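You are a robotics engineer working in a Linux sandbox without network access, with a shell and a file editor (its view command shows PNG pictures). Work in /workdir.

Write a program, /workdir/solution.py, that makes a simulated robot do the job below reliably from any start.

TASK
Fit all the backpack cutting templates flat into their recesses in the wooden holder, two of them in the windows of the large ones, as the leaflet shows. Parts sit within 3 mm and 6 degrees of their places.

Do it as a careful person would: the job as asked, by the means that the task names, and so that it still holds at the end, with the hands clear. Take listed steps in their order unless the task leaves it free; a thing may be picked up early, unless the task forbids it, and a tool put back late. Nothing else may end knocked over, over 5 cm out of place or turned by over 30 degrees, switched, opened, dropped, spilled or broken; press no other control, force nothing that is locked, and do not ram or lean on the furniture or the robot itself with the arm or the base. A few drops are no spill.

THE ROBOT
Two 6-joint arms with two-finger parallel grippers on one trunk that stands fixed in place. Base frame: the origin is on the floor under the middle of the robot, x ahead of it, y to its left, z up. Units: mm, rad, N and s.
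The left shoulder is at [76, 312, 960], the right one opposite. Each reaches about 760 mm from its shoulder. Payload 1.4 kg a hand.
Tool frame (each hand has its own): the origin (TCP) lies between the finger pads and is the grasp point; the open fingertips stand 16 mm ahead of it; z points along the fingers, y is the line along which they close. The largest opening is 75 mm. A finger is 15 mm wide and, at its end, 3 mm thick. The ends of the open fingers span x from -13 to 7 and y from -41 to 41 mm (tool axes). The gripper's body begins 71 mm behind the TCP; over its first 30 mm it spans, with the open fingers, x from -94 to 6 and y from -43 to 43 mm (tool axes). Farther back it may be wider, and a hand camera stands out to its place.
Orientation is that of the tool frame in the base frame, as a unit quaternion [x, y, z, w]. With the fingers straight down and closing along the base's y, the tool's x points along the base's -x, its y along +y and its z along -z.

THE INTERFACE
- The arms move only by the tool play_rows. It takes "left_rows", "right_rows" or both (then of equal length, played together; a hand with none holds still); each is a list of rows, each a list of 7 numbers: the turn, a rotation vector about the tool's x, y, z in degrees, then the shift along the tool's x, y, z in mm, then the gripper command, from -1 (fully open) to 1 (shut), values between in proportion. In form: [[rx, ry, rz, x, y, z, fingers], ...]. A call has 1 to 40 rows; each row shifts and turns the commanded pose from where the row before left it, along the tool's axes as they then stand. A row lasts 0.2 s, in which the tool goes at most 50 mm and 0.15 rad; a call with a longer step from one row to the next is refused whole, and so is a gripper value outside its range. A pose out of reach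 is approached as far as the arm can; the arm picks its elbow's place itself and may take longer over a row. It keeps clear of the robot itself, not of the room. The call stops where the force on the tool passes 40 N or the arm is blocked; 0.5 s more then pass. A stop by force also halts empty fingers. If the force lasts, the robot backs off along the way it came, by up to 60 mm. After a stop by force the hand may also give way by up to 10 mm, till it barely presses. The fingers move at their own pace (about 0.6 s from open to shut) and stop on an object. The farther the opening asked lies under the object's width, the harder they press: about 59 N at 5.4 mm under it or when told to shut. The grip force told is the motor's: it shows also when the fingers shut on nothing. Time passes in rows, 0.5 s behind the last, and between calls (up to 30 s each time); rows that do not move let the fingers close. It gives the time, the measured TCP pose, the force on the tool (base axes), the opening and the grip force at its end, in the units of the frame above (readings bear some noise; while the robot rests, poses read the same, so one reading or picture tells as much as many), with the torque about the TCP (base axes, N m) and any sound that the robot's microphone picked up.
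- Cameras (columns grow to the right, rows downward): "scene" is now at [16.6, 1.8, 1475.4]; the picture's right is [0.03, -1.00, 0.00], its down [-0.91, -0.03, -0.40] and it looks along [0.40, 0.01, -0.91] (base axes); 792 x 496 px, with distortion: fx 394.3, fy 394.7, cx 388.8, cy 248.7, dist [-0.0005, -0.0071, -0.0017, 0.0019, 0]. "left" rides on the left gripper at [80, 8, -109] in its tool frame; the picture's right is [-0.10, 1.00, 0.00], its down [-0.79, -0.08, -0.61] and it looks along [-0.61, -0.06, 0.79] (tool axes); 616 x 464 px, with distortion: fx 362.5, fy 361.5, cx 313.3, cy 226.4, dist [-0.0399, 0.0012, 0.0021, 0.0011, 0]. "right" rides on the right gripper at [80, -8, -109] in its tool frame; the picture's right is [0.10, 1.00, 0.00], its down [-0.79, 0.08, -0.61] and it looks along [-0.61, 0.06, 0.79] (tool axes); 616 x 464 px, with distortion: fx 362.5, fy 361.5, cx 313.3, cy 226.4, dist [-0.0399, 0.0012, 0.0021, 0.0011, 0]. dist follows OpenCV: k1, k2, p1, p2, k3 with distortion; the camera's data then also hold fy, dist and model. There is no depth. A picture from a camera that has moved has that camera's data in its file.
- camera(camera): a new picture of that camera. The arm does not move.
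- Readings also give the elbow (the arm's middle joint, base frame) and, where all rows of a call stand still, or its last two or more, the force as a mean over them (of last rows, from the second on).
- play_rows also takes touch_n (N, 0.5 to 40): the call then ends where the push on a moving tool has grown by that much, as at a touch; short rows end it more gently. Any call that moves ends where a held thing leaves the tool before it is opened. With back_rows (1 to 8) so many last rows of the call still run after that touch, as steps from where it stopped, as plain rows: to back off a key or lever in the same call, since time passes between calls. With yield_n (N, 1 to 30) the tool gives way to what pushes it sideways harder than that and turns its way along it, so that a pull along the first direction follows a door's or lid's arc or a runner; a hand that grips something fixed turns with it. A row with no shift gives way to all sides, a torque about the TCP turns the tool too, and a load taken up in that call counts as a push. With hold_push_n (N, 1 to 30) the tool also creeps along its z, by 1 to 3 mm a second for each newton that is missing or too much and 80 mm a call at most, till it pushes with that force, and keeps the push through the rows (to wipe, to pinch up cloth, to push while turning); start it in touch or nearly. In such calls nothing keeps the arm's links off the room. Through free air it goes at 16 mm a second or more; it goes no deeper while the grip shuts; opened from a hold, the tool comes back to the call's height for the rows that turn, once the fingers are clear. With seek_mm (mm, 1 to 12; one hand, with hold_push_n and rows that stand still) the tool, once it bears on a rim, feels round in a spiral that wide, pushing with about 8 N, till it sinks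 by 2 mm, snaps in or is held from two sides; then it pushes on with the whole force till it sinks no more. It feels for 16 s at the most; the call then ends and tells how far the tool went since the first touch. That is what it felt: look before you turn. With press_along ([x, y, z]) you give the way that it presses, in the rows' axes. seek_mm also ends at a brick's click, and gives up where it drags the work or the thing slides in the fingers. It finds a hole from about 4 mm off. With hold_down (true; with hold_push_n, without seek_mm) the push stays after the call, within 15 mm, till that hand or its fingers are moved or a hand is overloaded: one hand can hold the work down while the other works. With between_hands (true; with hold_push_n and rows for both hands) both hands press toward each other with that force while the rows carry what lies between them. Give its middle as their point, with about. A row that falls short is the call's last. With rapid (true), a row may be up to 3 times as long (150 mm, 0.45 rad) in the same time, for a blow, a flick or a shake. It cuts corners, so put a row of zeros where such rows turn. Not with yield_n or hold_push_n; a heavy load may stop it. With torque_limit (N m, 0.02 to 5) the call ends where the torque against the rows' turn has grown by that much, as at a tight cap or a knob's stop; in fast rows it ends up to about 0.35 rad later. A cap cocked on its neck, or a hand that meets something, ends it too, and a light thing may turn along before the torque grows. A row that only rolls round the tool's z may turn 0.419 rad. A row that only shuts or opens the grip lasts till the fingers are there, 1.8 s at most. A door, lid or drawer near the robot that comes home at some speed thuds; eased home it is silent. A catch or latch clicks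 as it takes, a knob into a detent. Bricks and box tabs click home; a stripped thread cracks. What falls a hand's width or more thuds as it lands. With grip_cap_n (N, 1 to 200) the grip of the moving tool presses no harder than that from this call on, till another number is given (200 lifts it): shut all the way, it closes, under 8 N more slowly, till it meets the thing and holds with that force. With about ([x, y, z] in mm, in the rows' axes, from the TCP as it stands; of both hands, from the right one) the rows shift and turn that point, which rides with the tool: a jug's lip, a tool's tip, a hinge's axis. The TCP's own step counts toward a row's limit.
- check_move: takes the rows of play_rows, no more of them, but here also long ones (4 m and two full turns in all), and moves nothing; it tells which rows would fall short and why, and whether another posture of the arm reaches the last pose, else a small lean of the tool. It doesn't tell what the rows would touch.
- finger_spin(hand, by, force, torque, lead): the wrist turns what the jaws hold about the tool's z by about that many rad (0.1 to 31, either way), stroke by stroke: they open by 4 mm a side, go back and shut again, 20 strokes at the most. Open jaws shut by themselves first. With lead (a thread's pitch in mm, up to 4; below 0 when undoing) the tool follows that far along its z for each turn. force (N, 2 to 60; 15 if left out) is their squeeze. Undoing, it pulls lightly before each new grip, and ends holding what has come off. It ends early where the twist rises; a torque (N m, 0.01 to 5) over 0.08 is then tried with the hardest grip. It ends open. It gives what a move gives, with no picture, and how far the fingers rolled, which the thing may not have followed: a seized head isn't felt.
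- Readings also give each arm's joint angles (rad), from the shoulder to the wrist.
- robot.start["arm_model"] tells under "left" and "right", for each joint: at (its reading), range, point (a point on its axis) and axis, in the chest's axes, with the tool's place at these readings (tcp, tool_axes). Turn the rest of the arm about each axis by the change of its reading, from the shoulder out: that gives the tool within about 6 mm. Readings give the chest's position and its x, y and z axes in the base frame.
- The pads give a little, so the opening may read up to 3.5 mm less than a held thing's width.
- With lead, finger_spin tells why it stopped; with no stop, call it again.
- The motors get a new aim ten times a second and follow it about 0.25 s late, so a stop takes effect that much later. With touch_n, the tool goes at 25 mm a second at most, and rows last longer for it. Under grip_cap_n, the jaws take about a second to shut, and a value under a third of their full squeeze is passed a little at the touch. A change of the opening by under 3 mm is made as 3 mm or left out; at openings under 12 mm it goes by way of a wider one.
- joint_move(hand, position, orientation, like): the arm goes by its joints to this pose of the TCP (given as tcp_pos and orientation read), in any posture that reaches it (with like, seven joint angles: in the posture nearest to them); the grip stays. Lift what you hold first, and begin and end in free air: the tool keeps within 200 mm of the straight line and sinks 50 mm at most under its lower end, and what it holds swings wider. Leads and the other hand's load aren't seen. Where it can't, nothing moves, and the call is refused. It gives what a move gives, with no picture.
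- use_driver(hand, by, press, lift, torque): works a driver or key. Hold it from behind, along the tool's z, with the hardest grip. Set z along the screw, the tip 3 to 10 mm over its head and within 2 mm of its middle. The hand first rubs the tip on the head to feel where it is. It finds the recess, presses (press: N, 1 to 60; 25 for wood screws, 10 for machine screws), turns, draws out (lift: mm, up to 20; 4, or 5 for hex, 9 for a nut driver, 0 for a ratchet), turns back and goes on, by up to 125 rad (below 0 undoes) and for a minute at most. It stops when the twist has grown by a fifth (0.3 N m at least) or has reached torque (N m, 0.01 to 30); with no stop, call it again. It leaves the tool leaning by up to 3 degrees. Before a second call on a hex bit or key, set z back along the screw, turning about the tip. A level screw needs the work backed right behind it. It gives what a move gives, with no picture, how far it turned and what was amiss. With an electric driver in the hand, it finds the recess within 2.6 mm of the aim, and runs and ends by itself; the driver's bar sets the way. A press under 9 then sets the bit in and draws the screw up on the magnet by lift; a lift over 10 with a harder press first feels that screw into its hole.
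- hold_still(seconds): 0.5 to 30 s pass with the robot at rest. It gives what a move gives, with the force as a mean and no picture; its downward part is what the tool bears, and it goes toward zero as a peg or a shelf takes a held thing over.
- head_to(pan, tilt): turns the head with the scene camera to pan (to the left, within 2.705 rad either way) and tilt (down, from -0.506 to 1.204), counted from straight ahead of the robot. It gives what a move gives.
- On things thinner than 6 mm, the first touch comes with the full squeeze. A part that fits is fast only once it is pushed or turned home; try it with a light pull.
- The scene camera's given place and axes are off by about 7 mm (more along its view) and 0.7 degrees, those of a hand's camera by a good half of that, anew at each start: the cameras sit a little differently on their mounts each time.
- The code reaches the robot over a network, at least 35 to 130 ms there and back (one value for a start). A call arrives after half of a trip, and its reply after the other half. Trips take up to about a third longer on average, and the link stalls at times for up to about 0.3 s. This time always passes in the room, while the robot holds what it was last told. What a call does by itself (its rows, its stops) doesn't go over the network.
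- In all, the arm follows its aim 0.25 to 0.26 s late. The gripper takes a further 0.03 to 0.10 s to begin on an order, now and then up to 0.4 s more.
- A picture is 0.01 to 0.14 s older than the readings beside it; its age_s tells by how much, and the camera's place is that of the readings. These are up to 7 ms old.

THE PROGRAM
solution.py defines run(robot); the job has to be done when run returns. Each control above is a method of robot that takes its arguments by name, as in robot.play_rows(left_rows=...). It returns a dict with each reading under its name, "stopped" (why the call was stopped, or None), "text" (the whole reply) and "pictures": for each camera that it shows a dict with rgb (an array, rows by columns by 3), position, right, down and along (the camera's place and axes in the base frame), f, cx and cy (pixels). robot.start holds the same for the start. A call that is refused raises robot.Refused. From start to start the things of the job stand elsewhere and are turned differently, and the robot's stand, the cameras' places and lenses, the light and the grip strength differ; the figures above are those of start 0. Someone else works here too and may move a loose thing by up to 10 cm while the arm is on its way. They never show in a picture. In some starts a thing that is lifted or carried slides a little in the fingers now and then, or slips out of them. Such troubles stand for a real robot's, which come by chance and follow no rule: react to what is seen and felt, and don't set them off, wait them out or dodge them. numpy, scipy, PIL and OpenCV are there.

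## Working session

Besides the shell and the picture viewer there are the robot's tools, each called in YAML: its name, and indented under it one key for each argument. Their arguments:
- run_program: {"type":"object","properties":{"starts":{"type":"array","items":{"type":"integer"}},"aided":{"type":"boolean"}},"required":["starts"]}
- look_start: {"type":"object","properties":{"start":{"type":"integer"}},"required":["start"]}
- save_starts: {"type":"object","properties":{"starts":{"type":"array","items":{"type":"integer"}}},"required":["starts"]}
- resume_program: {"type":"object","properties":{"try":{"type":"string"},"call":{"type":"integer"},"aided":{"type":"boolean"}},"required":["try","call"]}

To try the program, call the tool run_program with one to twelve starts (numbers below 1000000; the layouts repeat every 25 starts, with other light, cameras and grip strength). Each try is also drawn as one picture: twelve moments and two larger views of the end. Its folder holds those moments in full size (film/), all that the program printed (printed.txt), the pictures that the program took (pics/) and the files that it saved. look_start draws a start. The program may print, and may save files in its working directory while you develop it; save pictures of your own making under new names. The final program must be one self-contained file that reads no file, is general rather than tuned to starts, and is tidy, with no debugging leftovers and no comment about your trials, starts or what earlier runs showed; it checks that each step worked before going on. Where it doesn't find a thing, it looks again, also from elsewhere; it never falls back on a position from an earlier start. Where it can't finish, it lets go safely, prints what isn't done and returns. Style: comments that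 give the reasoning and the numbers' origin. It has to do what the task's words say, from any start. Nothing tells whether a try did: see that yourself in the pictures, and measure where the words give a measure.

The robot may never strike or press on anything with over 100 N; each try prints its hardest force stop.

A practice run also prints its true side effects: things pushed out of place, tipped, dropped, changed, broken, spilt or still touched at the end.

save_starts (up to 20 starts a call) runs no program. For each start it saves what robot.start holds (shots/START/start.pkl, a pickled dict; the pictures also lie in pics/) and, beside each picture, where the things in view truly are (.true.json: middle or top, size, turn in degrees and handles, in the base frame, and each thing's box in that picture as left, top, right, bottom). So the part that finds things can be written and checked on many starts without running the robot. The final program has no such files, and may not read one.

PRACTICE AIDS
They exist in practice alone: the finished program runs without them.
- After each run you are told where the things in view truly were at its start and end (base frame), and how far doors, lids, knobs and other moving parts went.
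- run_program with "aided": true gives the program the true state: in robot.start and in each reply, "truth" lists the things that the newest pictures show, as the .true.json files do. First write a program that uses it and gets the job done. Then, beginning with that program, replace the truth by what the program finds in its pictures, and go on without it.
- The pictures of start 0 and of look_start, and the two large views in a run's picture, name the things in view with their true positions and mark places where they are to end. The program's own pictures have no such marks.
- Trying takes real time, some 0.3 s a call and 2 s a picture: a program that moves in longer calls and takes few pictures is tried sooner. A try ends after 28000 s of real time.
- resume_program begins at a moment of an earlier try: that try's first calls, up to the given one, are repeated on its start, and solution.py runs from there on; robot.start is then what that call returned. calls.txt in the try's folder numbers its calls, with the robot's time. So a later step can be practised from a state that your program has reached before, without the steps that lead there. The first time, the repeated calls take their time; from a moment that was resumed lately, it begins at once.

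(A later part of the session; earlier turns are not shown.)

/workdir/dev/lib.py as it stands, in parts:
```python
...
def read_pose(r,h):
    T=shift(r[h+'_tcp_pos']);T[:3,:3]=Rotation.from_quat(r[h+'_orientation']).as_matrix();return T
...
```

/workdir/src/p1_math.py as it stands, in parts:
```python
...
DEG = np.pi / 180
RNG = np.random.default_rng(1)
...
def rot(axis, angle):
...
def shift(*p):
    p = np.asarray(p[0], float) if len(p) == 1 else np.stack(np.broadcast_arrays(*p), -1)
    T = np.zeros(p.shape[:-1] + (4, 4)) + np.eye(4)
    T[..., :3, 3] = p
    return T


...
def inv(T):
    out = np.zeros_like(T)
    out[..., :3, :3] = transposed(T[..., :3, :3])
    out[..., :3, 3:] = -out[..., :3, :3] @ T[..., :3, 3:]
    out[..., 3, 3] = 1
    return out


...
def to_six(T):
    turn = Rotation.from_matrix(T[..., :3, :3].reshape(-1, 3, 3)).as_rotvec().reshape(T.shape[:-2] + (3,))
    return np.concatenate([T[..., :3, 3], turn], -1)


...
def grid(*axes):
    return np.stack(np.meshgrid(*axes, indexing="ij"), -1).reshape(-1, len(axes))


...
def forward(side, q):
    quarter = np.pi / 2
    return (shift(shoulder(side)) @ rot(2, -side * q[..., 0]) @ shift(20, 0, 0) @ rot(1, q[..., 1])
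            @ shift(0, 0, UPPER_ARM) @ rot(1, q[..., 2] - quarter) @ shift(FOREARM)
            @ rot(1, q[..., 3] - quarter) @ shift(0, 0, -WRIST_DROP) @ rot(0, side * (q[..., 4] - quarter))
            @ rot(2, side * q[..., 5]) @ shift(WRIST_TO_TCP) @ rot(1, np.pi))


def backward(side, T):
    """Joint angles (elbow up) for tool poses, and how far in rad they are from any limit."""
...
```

View /workdir/v/a.png

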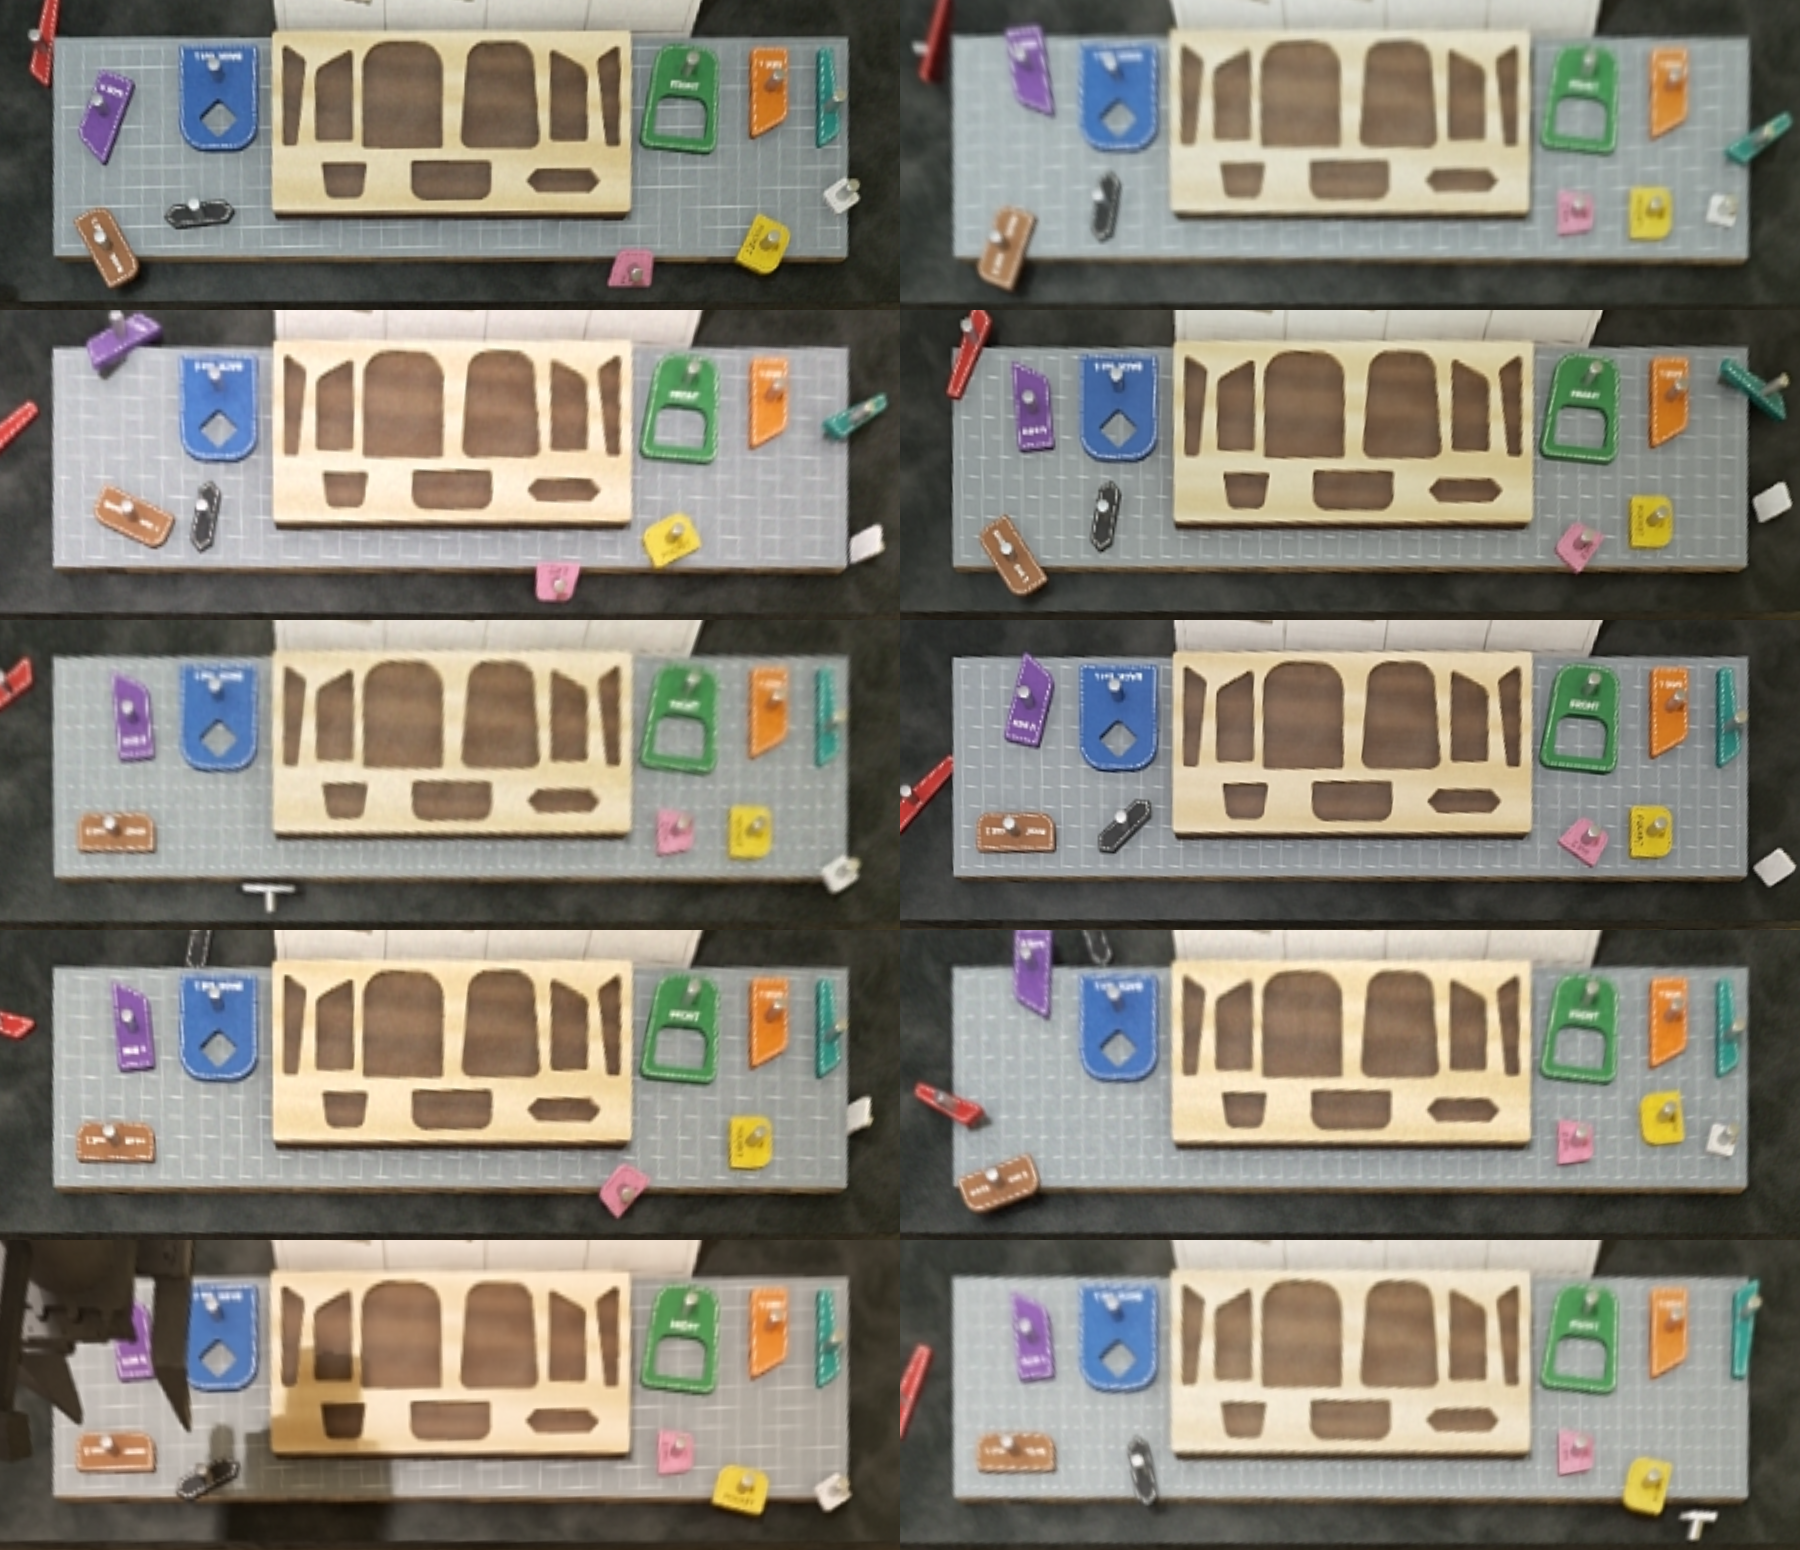

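```bash
cd /workdir; cat > dev/u3.py <<'E'
from lib import *
log=pickle.load(open('runs/005_start10/log.pkl','rb'))
prev={}
for e in log:
    if e['kind']=='pic': p=e['p'];continue
    h=e['h'];s=1 if h=='left' else -1
    qc=backward(s,e['cmd'])[0];qr=np.delete(e['r'][h+'_joint angles'],2);qp=backward(s,read_pose(e['r'],h))[0]
    if h in prev: print(h[0],e['tag'][:6].ljust(6),''.join('+' if d>.02 else '-' if d<-.02 else '.' for d in qc-prev[h]),(qr-qc)/DEG,(qp-qr)/DEG,qc.round(1))
    prev[h]=qc
print({k:v for k,v in p.items() if k!='rgb'});print(log[-2]['r'])
E
python3 dev/u3.py | tail -70 | cut -c1-1500
```

```text
r step0  ...... [-10.01 -26.89  35.53 -25.12 -12.31  20.36] [-0.03  0.01  0.06  0.05 -0.02 -0.12] [0.4 0.9 1.2 1.1 1.6 0.1]
r step0  ...... [ -9.96 -26.9   35.8  -25.2  -12.31  20.3 ] [-0.   -0.07  0.14 -0.12 -0.01  0.02] [0.4 0.9 1.2 1.1 1.6 0.1]
r step0  ...... [-10.02 -26.97  36.12 -25.4  -12.31  20.29] [-0.01 -0.08  0.13 -0.16 -0.04  0.09] [0.4 0.9 1.1 1.1 1.6 0.1]
r step0  ...... [ -9.97 -27.1   36.46 -25.6  -12.31  20.34] [-0.02  0.07 -0.05  0.05  0.02 -0.07] [0.4 0.9 1.1 1.1 1.6 0.1]
r step0  ...... [-10.04 -27.35  36.85 -25.69 -12.31  20.16] [ 0.06 -0.04  0.06 -0.1   0.03  0.01] [0.4 0.9 1.1 1.1 1.6 0.1]
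r step0  ...... [-10.09 -27.1   36.4  -25.48 -12.31  20.11] [ 0.03 -0.04  0.06 -0.11  0.04  0.1 ] [0.4 0.9 1.1 1.1 1.6 0.1]
r step0  ...... [-10.14 -26.86  35.95 -25.28 -12.31  20.06] [ 0.07 -0.03  0.05 -0.1   0.03  0.02] [0.4 0.9 1.1 1.1 1.6 0.1]
r step0  ...... [-10.08 -26.62  35.51 -25.09 -12.19  20.01] [-0.03  0.1  -0.15  0.11 -0.01  0.01] [0.4 0.9 1.2 1.1 1.6 0.1]
r step0  ...... [-10.01 -26.37  35.07 -24.89 -12.19  19.96] [-0.08  0.08 -0.1   0.06  0.01  0.07] [0.4 0.9 1.2 1.1 1.6 0.1]
r step0  ...... [-10.06 -26.13  34.64 -24.7  -12.19  19.91] [-0.    0.02 -0.06  0.08  0.01  0.03] [0.4 0.9 1.2 1.1 1.6 0.1]
r step0  ...... [-10.06 -25.89  34.26 -24.62 -12.08  19.97] [ 0.01 -0.03  0.02  0.1  -0.1  -0.13] [0.4 0.8 1.2 1.1 1.6 0.1]
r step0  ...... [-10.11 -25.66  33.83 -24.43 -12.19  19.92] [ 0.01 -0.05  0.03  0.12  0.02 -0.12] [0.4 0.8 1.2 1.1 1.6 0.1]
r step0  ...... [-10.05 -25.53  33.93 -24.35 -12.08  19.86] [-0.05  0.05  0.04  0.07 -0.08  0.01] [0.4 0.8 1.2 1.1 1.6 0.1]
r step0  ...... [ -9.99 -25.3   33.5  -24.17 -12.08  19.93] [-0.06  0.    0.13 -0.   -0.05 -0.01] [0.4 0.8 1.2 1.1 1.6 0.1]
r step0  ...... [ -9.92 -25.07  33.49 -24.04 -12.08  19.93] [-0.06  0.05  0.04 -0.08 -0.11 -0.09] [0.4 0.8 1.2 1.1 1.6 0.1]
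r step0  ...... [ -9.87 -25.3   33.91 -24.22 -12.08  19.98] [-0.06  0.05  0.04 -0.08 -0.11 -0.09] [0.4 0.8 1.2 1.1 1.6 0.1]
r step0  ...... [ -9.82 -25.53  34.33 -24.41 -12.08  20.04] [-0.05  0.03  0.07 -0.09 -0.11 -0.09] [0.4 0.8 1.2 1.1 1.6 0.1]
r step0  ...... [ -9.77 -25.77  34.75 -24.6  -12.08  20.09] [-0.09  0.06  0.03 -0.07 -0.12 -0.12] [0.4 0.8 1.2 1.1 1.6 0.1]
r step0  ...... [ -9.83 -25.89  35.18 -24.79 -12.08  20.14] [ 0.02 -0.05 -0.01 -0.01  0.   -0.03] [0.4 0.8 1.2 1.1 1.6 0.1]
r step1  ...... [ -9.94 -26.    35.26 -24.88 -12.08  20.03] [ 0.01 -0.03  0.06  0.02  0.   -0.04] [0.4 0.8 1.2 1.1 1.6 0.1]
r step1  ...... [ -9.94 -26.12  35.47 -24.97 -12.08  19.92] [-0.06 -0.02  0.04  0.02  0.01  0.01] [0.4 0.9 1.2 1.1 1.6 0.1]
r step1  ...... [-10.05 -26.23  35.61 -25.06 -12.08  19.81] [-0.04 -0.   -0.1   0.08  0.06  0.03] [0.4 0.9 1.2 1.1 1.6 0.1]
r step1  ...... [-10.16 -26.34  35.47 -25.15 -12.08  19.81] [-0.01 -0.03  0.07  0.02  0.03 -0.01] [0.4 0.9 1.2 1.1 1.6 0.1]
r step1  ...... [-10.27 -26.45  35.28 -25.07 -12.08  19.58] [-0.01  0.07 -0.06  0.02 -0.01  0.02] [0.4 0.9 1.2 1.1 1.6 0.1]
r step1  ...... [-10.21 -26.57  35.31 -25.05 -12.02  19.59] [-0.04  0.   -0.01  0.07 -0.03  0.04] [0.4 0.9 1.2 1.1 1.6 0.1]
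r step1  ...... [-10.1  -26.45  35.1  -24.96 -12.02  19.7 ] [-0.04  0.   -0.01  0.07 -0.03  0.04] [0.4 0.9 1.2 1.1 1.6 0.1]
r step1  ...... [-10.1  -26.34  35.01 -24.86 -12.02  19.81] [ 0.04  0.02 -0.13  0.06 -0.04  0.01] [0.4 0.9 1.2 1.1 1.6 0.1]
r step1  ...... [ -9.99 -26.23  34.81 -24.77 -12.02  19.92] [ 0.06 -0.   -0.12  0.07 -0.03  0.03] [0.4 0.9 1.2 1.1 1.6 0.1]
r step1  ...... [ -9.88 -26.12  34.61 -24.68 -12.02  20.03] [ 0.01  0.   -0.13  0.08 -0.04 -0.02] [0.4 0.9 1.2 1.1 1.6 0.1]
r step1  ...... [ -9.83 -26.    34.41 -24.59 -12.02  20.14] [ 0.02  0.05 -0.16  0.07 -0.04  0.05] [0.4 0.8 1.2 1.1 1.6 0.1]
r step1  ...... [ -9.71 -26.01  34.38 -24.62 -12.02  20.26] [ 0.01  0.16 -0.15  0.12 -0.1  -0.08] [0.4 0.8 1.2 1.1 1.6 0.1]
r step1  ...... [ -9.6  -25.78  34.18 -24.53 -12.02  20.37] [-0.03  0.03 -0.09  0.08 -0.1  -0.01] [0.4 0.8 1.2 1.1 1.6 0.1]
r step1  ...... [ -9.6  -25.67  33.98 -24.44 -12.02  20.37] [-0.07 -0.13  0.21 -0.15 -0.08  0.08] [0.4 0.8 1.2 1.1 1.6 0.1]
r step1  ...... [ -9.49 -25.68  34.07 -24.36 -12.02  20.48] [-0.06  0.04  0.08 -0.09 -0.07 -0.06] [0.4 0.8 1.2 1.1 1.6 0.1]
r step1  ...... [ -9.49 -25.57  34.11 -24.38 -12.02  20.59] [ 0.04 -0.01  0.1  -0.02  0.02  0.  ] [0.4 0.8 1.2 1.1 1.6 0.1]
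r step1  ...... [ -9.61 -25.68  34.3  -24.47 -12.02  20.48] [ 0.04  0.07  0.    0.1  -0.02 -0.  ] [0.4 0.8 1.2 1.1 1.6 0.1]
r step1  ...... [ -9.6  -25.79  34.5  -24.56 -12.02  20.37] [-0.06  0.08 -0.    0.1  -0.02  0.01] [0.4 0.8 1.2 1.1 1.6 0.1]
r step1  ...... [ -9.72 -25.78  34.69 -24.64 -12.02  20.25] [-0.06 -0.04 -0.    0.1  -0.02  0.01] [0.4 0.8 1.2 1.1 1.6 0.1]
r step1  ...... [ -9.83 -25.89  34.89 -24.73 -12.02  20.14] [-0.05  0.01 -0.01  0.03 -0.14 -0.07] [0.4 0.8 1.2 1.1 1.6 0.1]
r step2  ...... [ -9.83 -25.95  35.02 -24.92 -12.02  20.14] [-0.02  0.04  0.06 -0.04  0.03  0.06] [0.4 0.8 1.2 1.1 1.6 0.1]
r step2  ...... [ -9.83 -25.89  35.15 -25.11 -12.02  20.14] [-0.02  0.03  0.05 -0.02  0.03  0.06] [0.4 0.8 1.2 1.1 1.6 0.1]
r step2  ...... [ -9.83 -25.84  35.28 -25.18 -12.02  20.14] [-0.04  0.07 -0.03  0.02 -0.01  0.03] [0.4 0.8 1.2 1.1 1.6 0.1]
r step2  ...... [ -9.83 -25.78  35.42 -25.37 -12.02  20.14] [-0.04  0.07 -0.03  0.02 -0.01  0.03] [0.4 0.8 1.2 1.1 1.6 0.1]
r step2  ...... [ -9.83 -25.73  35.55 -25.33 -12.02  20.14] [ 0.01  0.03 -0.04 -0.03  0.07  0.06] [0.4 0.8 1.2 1.1 1.6 0.1]
r step2  ...... [ -9.71 -25.67  35.69 -25.46 -12.02  20.14] [-0.03 -0.04  0.01  0.04  0.03  0.01] [0.4 0.8 1.2 1.1 1.6 0.1]
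r step2  ...... [ -9.83 -25.73  35.55 -25.15 -12.02  20.14] [ 0.02 -0.08  0.05 -0.07  0.03  0.06] [0.4 0.8 1.2 1.1 1.6 0.1]
r step2  ...... [ -9.83 -25.78  35.42 -24.97 -12.02  20.14] [ 0.01 -0.06  0.02 -0.06  0.03  0.05] [0.4 0.8 1.2 1.1 1.6 0.1]
r step2  ...... [ -9.71 -25.84  35.28 -24.78 -12.02  20.14] [-0.09 -0.06  0.01 -0.06  0.03  0.07] [0.4 0.8 1.2 1.1 1.6 0.1]
r step2  ...... [ -9.83 -25.89  35.15 -24.7  -12.02  20.14] [-0.02 -0.01 -0.13  0.16  0.02  0.02] [0.4 0.8 1.2 1.1 1.6 0.1]
r step2  ...... [ -9.83 -25.95  35.02 -24.58 -12.02  20.14] [-0.01 -0.04 -0.07  0.04 -0.06 -0.06] [0.4 0.8 1.2 1.1 1.6 0.1]
r step2  ...... [ -9.71 -26.01  34.89 -24.5  -12.02  20.14] [-0.07 -0.06  0.02 -0.03 -0.01 -0.  ] [0.4 0.8 1.2 1.1 1.6 0.1]
r step2  ...... [ -9.71 -26.07  34.77 -24.32 -12.02  20.14] [-0.06 -0.05  0.01 -0.03 -0.    0.01] [0.4 0.8 1.2 1.1 1.6 0.1]
r step2  ...... [ -9.66 -26.13  34.64 -24.36 -12.02  20.14] [-0.02  0.12 -0.23  0.27  0.01 -0.01] [0.4 0.8 1.2 1.1 1.6 0.1]
r step2  ...... [ -9.66 -26.18  34.51 -24.23 -12.02  20.14] [-0.01  0.02 -0.03 -0.06 -0.03  0.04] [0.4 0.9 1.2 1.1 1.6 0.1]
r step2  ...... [ -9.71 -26.25  34.39 -24.45 -12.02  20.14] [ 0.02  0.04 -0.1   0.07  0.09  0.03] [0.4 0.9 1.2 1.1 1.6 0.1]
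r step2  ...... [ -9.71 -26.18  34.51 -24.64 -12.02  20.14] [ 0.01  0.01 -0.08  0.09  0.08  0.02] [0.4 0.9 1.2 1.1 1.6 0.1]
r step2  ...... [ -9.71 -26.13  34.64 -24.82 -12.02  20.14] [-0.03  0.02 -0.1   0.1   0.07 -0.01] [0.4 0.8 1.2 1.1 1.6 0.1]
r step2  ...... [ -9.71 -26.07  34.77 -25.01 -12.02  20.14] [-0.05  0.04 -0.12  0.11  0.07 -0.03] [0.4 0.8 1.2 1.1 1.6 0.1]
r step2  ...... [ -9.71 -26.01  34.89 -25.19 -12.02  20.14] [-0.06  0.02 -0.12  0.13  0.06 -0.04] [0.4 0.8 1.2 1.1 1.6 0.1]
r        --+..- [ -3.56 -24.38  37.64 -22.58 -17.58  22.17] [-0.08 -0.12  0.01  0.09 -0.05 -0.09] [-0.2  0.2  1.8  1.1  1.6 -0.2]
l holder ++-.-- [-0.19 -0.8   0.89 -0.31  0.44  0.77] [ 0.05 -0.07  0.06 -0.04  0.04  0.02] [ 0.5  0.7  1.3  1.1  1.4 -1.1]
l holder --+-++ [-0.02  0.96 -0.72  0.4  -0.15 -0.25] [-0.03  0.13 -0.19  0.24  0.07 -0.1 ] [0.5 0.5 1.6 0.8 1.5 1.4]
l holder ++---- [-0.23 -0.66  0.81  0.23  0.5   0.7 ] [-0.02  0.02 -0.06 -0.07  0.01 -0.01] [0.5 0.6 1.6 0.7 1.5 0.7]
l holder ++-++- [-0.32 -0.68  0.64 -0.65 -0.46  0.72] [ 0.01  0.05  0.04  0.01  0.06 -0.08] [ 0.8  0.7  1.3  1.   1.5 -0.3]
l holder -+-+-- [ 0.09 -0.51  0.13 -0.13  0.52  0.52] [-0.    0.03  0.   -0.   -0.02  0.  ] [ 0.5  0.9  1.1  1.1  1.4 -1. ]
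l holder +-+-++ [-0.42  0.86 -0.29 -0.16 -0.68 -0.41] [-0.02 -0.04 -0.01  0.04 -0.04  0.03] [ 0.7  0.6  1.5  0.8  1.7 -0.6]
l holder ++-.-+ [-0.05 -0.64  0.49  0.45  0.53 -0.36] [ 0.02 -0.03 -0.03  0.02  0.05  0.08] [ 0.8  0.7  1.4  0.8  1.6 -0.6]
l        --++.+ [ 0.34 -0.2   1.37 -0.58  0.01  0.45] [-0.04 -0.02  0.07 -0.06 -0.04 -0.04] [-0.2  0.2  1.8  1.1  1.6 -0.2]
{'position': array([375. , 106.8, 953.3]), 'right': array([0.98, 0.15, 0.15]), 'down': array([-0.02, -0.66,  0.75]), 'along': array([ 0.21, -0.74, -0.64]), 'f': 362.5, 'cx': 313.3, 'cy': 226.4, 'fy': 361.5, 'dist': array([-0.04,  0.  ,  0.  ,  0.  ,  0.  ]), 'model': 'radial', 'age_s': 0.083}
{'stopped': None, 'text': "time_s: 212.5\nleft_tcp_pos: [404.9, 8.5, 865.2]\nleft_orientation: [0.614, 0.779, -0.015, 0.129]\nleft_ft_force: [-0.7, 1.5, 0.0]\nleft_torque: [0.05, 0.01, 0.0]\nleft_width: 75.0\nleft_gripper_force: 0.1\nleft_joint angles: [0.752, 0.653, 0.0, 1.41, 0.819, 1.562, -0.583]\nleft_elbow: [192.1, 176.9, 1170.0]\nright_tcp_pos: [248.8, -281.5, 870.3]\nright_orientation: [0.208, 0.963, 0.153, 0.078]\nright_ft_force: [1.6, 0.2, 0.6]\nright_torque: [-0.05, -0.01, 0.0]\nright_width: 74.5\nright_gripper_force: 0.1\nright_joint angles: [-0.222, -0.227, 0.0, 2.505, 0.705, 1.264, 0.229]\nright_elbow: [22.0, -291.0, 1217.0]\nleft joints allow a turn about the tool's z of: [1.396, -2.618]\nchest position: [-0.1, -0.1, 959.9]\nchest axes: [[1.0, 0.0, 0.0], [0.0, 1.0, 0.0], [0.0, 0.0, 1.0]]\nhead pan, tilt: [-0.093, 1.189]", 'time_s': 212.5, 'left_tcp_pos': [404.9, 8.5, 865.2], 'left_orientation': [0.614, 0.779, -0.015, 0.129], 'left_ft_force': [-0.7, 1.5, 0.0], 'left_torque': [0.05, 0.01, 0.0], 'left_width': 75.0, 'left_gripper_force': 0.1, 'left_joint angles': [0.752, 0.653, 0.0, 1.41, 0.819, 1.562, -0.583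], 'left_elbow': [192.1, 176.9, 1170.0], 'right_tcp_pos': [248.8, -281.5, 870.3], 'right_orientation': [0.208, 0.963, 0.153, 0.078], 'right_ft_force': [1.6, 0.2, 0.6], 'right_torque': [-0.05, -0.01, 0.0], 'right_width': 74.5, 'right_gripper_force': 0.1, 'right_joint angles': [-0.222, -0.227, 0.0, 2.505, 0.705, 1.264, 0.229], 'right_elbow': [22.0, -291.0, 1217.0]
```

```bash
cd /workdir; cat > dev/x1.py <<'E'
import pickle,time
def read_pose(r,h):
    T=shift(r[h+'_tcp_pos']);T[:3,:3]=Rotation.from_quat(r[h+'_orientation']).as_matrix();return T
def run(robot):
    log=[];t0=time.time()
    S={'left':1,'right':-1};cmd={};q0={}
    for h,s in S.items():
        T=shift(470 if s>0 else 380,s*(150 if s>0 else 330),900)@rot(2,-s*.3)@rot(1,np.pi);q0[h]=backward(s,T)[0]
        robot.joint_move(hand=h,position=T[:3,3].tolist(),orientation=Rotation.from_matrix(T[:3,:3]).as_quat().tolist());cmd[h]=T
    def play(dqs,tag):
        rows={}
        for h,s in S.items():
            rows[h+'_rows']=[]
            for dq in dqs:
                T=forward(s,q0[h]+dq);e=to_six(inv(cmd[h])@T);cmd[h]=T;rows[h+'_rows'].append([*(e[3:]/DEG).tolist(),*e[:3].tolist(),-1])
        r=robot.play_rows(**rows);log.append((tag,dqs[-1].copy(),{k:v for k,v in r.items() if k!='pictures'}))
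    c=np.zeros(6);sg=np.array([1,1,-1,1,1,1])
    for d,n in((1,12),(-1,24),(1,24)):
        for i in range(n): c=c+d*.15*DEG*sg;play([c],'stair')
    D=np.array([.3,.85,.85,.5,.55,.6])*DEG
    for name,seq in (('d1',[1.5,1.5,-1.2,-1.2,.9,.9,-.6,-.6,0]),('d2',[2,-1.8,1.6,-1.4,1.2,-1,.8,-.6,0]),('d3',[1.3,1.3,1.3,-1,-1,-1,0])):
        for i in range(14):
            c=RNG.uniform(-1,1,6)*DEG;play([c+a*D*sg for a in seq],name)
    for i in range(5): play([c]*5,'wait')
    pickle.dump((q0,log),open('log.pkl','wb'));print('real',time.time()-t0,time.time())
E
cat src/p1_math.py dev/x1.py > solution.py
```

```text
(no output)
```

run_program:
  starts: [0,10,3,4]
  aided: true

```text
start 0: the program ran to its end; ended at 158 s after 109 calls; force stops 0; side effects: none; picture: runs/009_start0/film.png
truly, at the start (base frame, mm): back panel template middle [514.0, 192.0, 780.0], turned 90.0 degrees; front panel template middle [514.0, -272.0, 780.0], turned -96.0 degrees; left gusset template middle [519.0, -358.0, 780.0], turned 90.0 degrees; right gusset template middle [495.0, 307.0, 780.0], turned 70.0 degrees; left strap template middle [588.0, 375.0, 762.0], turned 83.0 degrees; right strap template middle [515.0, -418.0, 780.0], turned 90.0 degrees; bag floor template middle [366.0, 303.0, 780.0], turned 28.0 degrees; side pocket template middle [342.0, -225.0, 770.0], turned 90.0 degrees; handle template middle [398.0, 211.0, 780.0], turned 96.0 degrees; front pocket template middle [367.0, -354.0, 780.0], turned 155.0 degrees; lash patch template middle [416.0, -430.0, 780.0], turned 170.0 degrees
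truly, at the end (base frame, mm): back panel template middle [514.0, 192.0, 780.0], turned 90.0 degrees; front panel template middle [514.0, -272.0, 780.0], turned -96.0 degrees; left gusset template middle [519.0, -358.0, 780.0], turned 90.0 degrees; right gusset template middle [495.0, 307.0, 780.0], turned 70.0 degrees; left strap template middle [588.0, 375.0, 762.0], turned 83.0 degrees; right strap template middle [515.0, -418.0, 780.0], turned 90.0 degrees; bag floor template middle [366.0, 303.0, 780.0], turned 28.0 degrees; side pocket template middle [342.0, -225.0, 770.0], turned 90.0 degrees; handle template middle [398.0, 211.0, 780.0], turned 96.0 degrees; front pocket template middle [367.0, -354.0, 780.0], turned 155.0 degrees; lash patch template middle [416.0, -430.0, 780.0], turned 170.0 degrees; template holder middle [482.0, -40.0, 777.0], turned -90.0 degrees; grey project board middle [468.0, -40.0, 759.0], turned -90.0 degrees; leaflet middle [681.0, -75.0, 883.0], turned -90.0 degrees; narrow cloth offcut middle [765.0, 221.0, 751.0], its own corners [[695.0, 275.0, 751.0], [749.0, 172.0, 752.0], [832.0, 201.0, 750.0], [834.0, 255.0, 762.0]], 100% lying open; curl of ravelled yarn middle [803.0, 246.0, 755.0], its own corners [[804.0, 259.0, 753.0], [790.0, 246.0, 751.0], [799.0, 236.0, 755.0], [821.0, 244.0, 760.0]], 100% lying open
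real 184.9313027858734 1798282928.7123015

start 10: the program ran to its end; ended at 155 s after 109 calls; force stops 0; side effects: none; picture: runs/009_start10/film.png
truly, at the start (base frame, mm): back panel template middle [464.0, 142.0, 780.0], turned 90.0 degrees; front panel template middle [464.0, -322.0, 780.0], turned -96.0 degrees; left gusset template middle [469.0, -408.0, 780.0], turned 90.0 degrees; right gusset template middle [482.0, 229.0, 780.0], turned -104.0 degrees; left strap template middle [400.0, 348.0, 762.0], turned 49.0 degrees; right strap template middle [465.0, -468.0, 780.0], turned 90.0 degrees; bag floor template middle [350.0, 245.0, 780.0], turned 90.0 degrees; side pocket template middle [342.0, -325.0, 780.0], turned 54.0 degrees; handle template middle [356.0, 136.0, 780.0], turned 134.0 degrees; front pocket template middle [350.0, -390.0, 780.0], turned 180.0 degrees; lash patch template middle [324.0, -526.0, 760.0], turned 19.0 degrees
truly, at the end (base frame, mm): back panel template middle [464.0, 142.0, 780.0], turned 90.0 degrees; front panel template middle [464.0, -322.0, 780.0], turned -96.0 degrees; left gusset template middle [469.0, -408.0, 780.0], turned 90.0 degrees; right gusset template middle [482.0, 229.0, 780.0], turned -104.0 degrees; left strap template middle [400.0, 348.0, 762.0], turned 49.0 degrees; right strap template middle [465.0, -468.0, 780.0], turned 90.0 degrees; bag floor template middle [350.0, 245.0, 780.0], turned 90.0 degrees; side pocket template middle [342.0, -325.0, 780.0], turned 54.0 degrees; handle template middle [356.0, 136.0, 780.0], turned 134.0 degrees; front pocket template middle [350.0, -390.0, 780.0], turned 180.0 degrees; lash patch template middle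 [324.0, -526.0, 760.0], turned 19.0 degrees; template holder middle [432.0, -90.0, 777.0], turned -90.0 degrees; grey project board middle [418.0, -90.0, 759.0], turned -90.0 degrees; narrow cloth offcut middle [715.0, 171.0, 751.0], its own corners [[645.0, 225.0, 751.0], [699.0, 122.0, 752.0], [782.0, 151.0, 750.0], [784.0, 205.0, 762.0]], 100% lying open; leaflet middle [631.0, -125.0, 883.0], turned -90.0 degrees; large cloth offcut middle [815.0, 123.0, 754.0], its own corners [[769.0, 204.0, 761.0], [730.0, 99.0, 753.0], [883.0, 13.0, 752.0], [892.0, 160.0, 751.0]], 100% lying open
real 187.22099447250366 1798282931.0076962

start 3: the program ran to its end; ended at 151 s after 109 calls; force stops 0; side effects: none; picture: runs/009_start3/film.png
truly, at the start (base frame, mm): back panel template middle [564.0, 92.0, 780.0], turned 90.0 degrees; front panel template middle [564.0, -372.0, 780.0], turned -96.0 degrees; left gusset template middle [569.0, -458.0, 780.0], turned 90.0 degrees; right gusset template middle [567.0, 178.0, 780.0], turned -85.0 degrees; left strap template middle [623.0, 292.0, 762.0], turned 39.0 degrees; right strap template middle [522.0, -537.0, 780.0], turned -24.0 degrees; bag floor template middle [450.0, 195.0, 780.0], turned 90.0 degrees; side pocket template middle [390.0, -378.0, 769.0], turned -90.0 degrees; handle template middle [437.0, 115.0, 780.0], turned 31.0 degrees; front pocket template middle [463.0, -441.0, 780.0], turned 101.0 degrees; lash patch template middle [440.0, -525.0, 780.0], turned 64.0 degrees; template holder middle [532.0, -140.0, 777.0], turned -90.0 degrees; grey project board middle [518.0, -140.0, 759.0], turned -90.0 degrees; leaflet middle [731.0, -175.0, 883.0], turned -90.0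 degrees
truly, at the end (base frame, mm): back panel template middle [564.0, 92.0, 780.0], turned 90.0 degrees; front panel template middle [564.0, -372.0, 780.0], turned -96.0 degrees; left gusset template middle [569.0, -458.0, 780.0], turned 90.0 degrees; right gusset template middle [567.0, 178.0, 780.0], turned -85.0 degrees; left strap template middle [623.0, 292.0, 762.0], turned 39.0 degrees; right strap template middle [522.0, -537.0, 780.0], turned -24.0 degrees; bag floor template middle [450.0, 195.0, 780.0], turned 90.0 degrees; side pocket template middle [390.0, -378.0, 769.0], turned -90.0 degrees; handle template middle [437.0, 115.0, 780.0], turned 31.0 degrees; front pocket template middle [463.0, -441.0, 780.0], turned 101.0 degrees; lash patch template middle [440.0, -525.0, 780.0], turned 64.0 degrees; grey project board middle [518.0, -140.0, 759.0], turned -90.0 degrees; template holder middle [532.0, -140.0, 777.0], turned -90.0 degrees; narrow cloth offcut middle [815.0, 121.0, 751.0], its own corners [[745.0, 175.0, 751.0], [799.0, 72.0, 752.0], [882.0, 101.0, 750.0], [884.0, 155.0, 762.0]], 100% lying open; leaflet middle [731.0, -175.0, 883.0], turned -90.0 degrees; frayed cloth sliver middle [860.0, 168.0, 756.0], its own corners [[847.0, 181.0, 751.0], [866.0, 149.0, 761.0], [868.0, 155.0, 761.0], [856.0, 179.0, 754.0]], 100% lying open
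real 179.22969222068787 1798282918.9954176

start 4: the program ran to its end; ended at 155 s after 109 calls; force stops 0; side effects: none; picture: runs/009_start4/film.png
truly, at the start (base frame, mm): back panel template middle [564.0, 142.0, 780.0], turned 90.0 degrees; front panel template middle [564.0, -322.0, 780.0], turned -96.0 degrees; left gusset template middle [569.0, -408.0, 780.0], turned 90.0 degrees; right gusset template middle [637.0, 243.0, 777.0], turned 49.0 degrees; left strap template middle [549.0, 371.0, 762.0], turned 44.0 degrees; right strap template middle [557.0, -502.0, 776.0], turned 29.0 degrees; bag floor template middle [455.0, 228.0, 780.0], turned -115.0 degrees; side pocket template middle [390.0, -198.0, 769.0], turned -90.0 degrees; handle template middle [456.0, 155.0, 780.0], turned -10.0 degrees; front pocket template middle [433.0, -310.0, 780.0], turned -64.0 degrees; lash patch template middle [432.0, -519.0, 760.0], turned -159.0 degrees
truly, at the end (base frame, mm): back panel template middle [564.0, 142.0, 780.0], turned 90.0 degrees; front panel template middle [564.0, -322.0, 780.0], turned -96.0 degrees; left gusset template middle [569.0, -408.0, 780.0], turned 90.0 degrees; right gusset template middle [637.0, 243.0, 777.0], turned 49.0 degrees; left strap template middle [549.0, 371.0, 762.0], turned 44.0 degrees; right strap template middle [557.0, -502.0, 776.0], turned 29.0 degrees; bag floor template middle [455.0, 228.0, 780.0], turned -115.0 degrees; side pocket template middle [390.0, -198.0, 769.0], turned -90.0 degrees; handle template middle [456.0, 155.0, 780.0], turned -10.0 degrees; front pocket template middle [433.0, -310.0, 780.0], turned -64.0 degrees; lash patch template middle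 [432.0, -519.0, 760.0], turned -159.0 degrees; template holder middle [532.0, -90.0, 777.0], turned -90.0 degrees; grey project board middle [518.0, -90.0, 759.0], turned -90.0 degrees; narrow cloth offcut middle [815.0, 171.0, 751.0], its own corners [[745.0, 225.0, 751.0], [799.0, 122.0, 752.0], [882.0, 151.0, 750.0], [884.0, 205.0, 762.0]], 100% lying open; leaflet middle [731.0, -125.0, 883.0], turned -90.0 degrees
real 191.02660298347473 1798282931.0703363
```

```bash
cd /workdir; ls runs; tail -n 3 runs/*/printed.txt | tail -n 20
```

```text
002_start1
004_start0
005_start10
006_start10
007_start10
008_start10
009_start0
009_start10
009_start3
009_start4
Refused: the rows must be a list of 1 to 40 entries

==> runs/008_start10/printed.txt <==
True
True
real 52.565937995910645

==> runs/009_start0/printed.txt <==
real 184.9313027858734 1798282928.7123015

==> runs/009_start10/printed.txt <==
real 187.22099447250366 1798282931.0076962

==> runs/009_start3/printed.txt <==
real 179.22969222068787 1798282918.9954176

==> runs/009_start4/printed.txt <==
real 191.02660298347473 1798282931.0703363
```

```bash
cd /workdir; cat > dev/u4.py <<'E'
from lib import *
import matplotlib;matplotlib.use('Agg');import matplotlib.pyplot as plt
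fig,ax=plt.subplots(4,6,figsize=(19,12))
def qr(r,h):
    s=1 if h=='left' else -1;T=forward(s,np.delete(r[h+'_joint angles'],2));T[:3,3]=r[h+'_tcp_pos'];return backward(s,T)[0]
for i,s in enumerate((0,10,3,4)):
    q0,log=pickle.load(open(f'runs/009_start{s}/log.pkl','rb'))
    for h in('left','right'):
        tag=np.array([l[0] for l in log]);c=np.array([l[1] for l in log])/DEG;q=np.array([qr(l[2],h)-q0[h] for l in log])/DEG
        k=tag=='stair'
        for j in range(6): ax[i,j].plot(c[k,j],q[k,j],'.-');ax[i,j].grid(True)
        for t in('d1','d2','d3'):
            k=tag==t;P=np.array([l[2][h+'_tcp_pos'] for l in log])[k]-forward(1 if h=='left' else -1,q0[h]+c[k]*DEG)[:,:3,3];print(s,h,t,(q-c)[k].mean(0),(q-c)[k].std(0),P.std(0))
        print((q-c)[-6:][[0,-1]])
plt.tight_layout();plt.savefig('v/a.png',dpi=95)
E
python3 dev/u4.py
```

```text
Traceback (most recent call last):
  File "/workdir/dev/u4.py", line 2, in <module>
    import matplotlib;matplotlib.use('Agg');import matplotlib.pyplot as plt
    ^^^^^^^^^^^^^^^^^
ModuleNotFoundError: No module named 'matplotlib'
```

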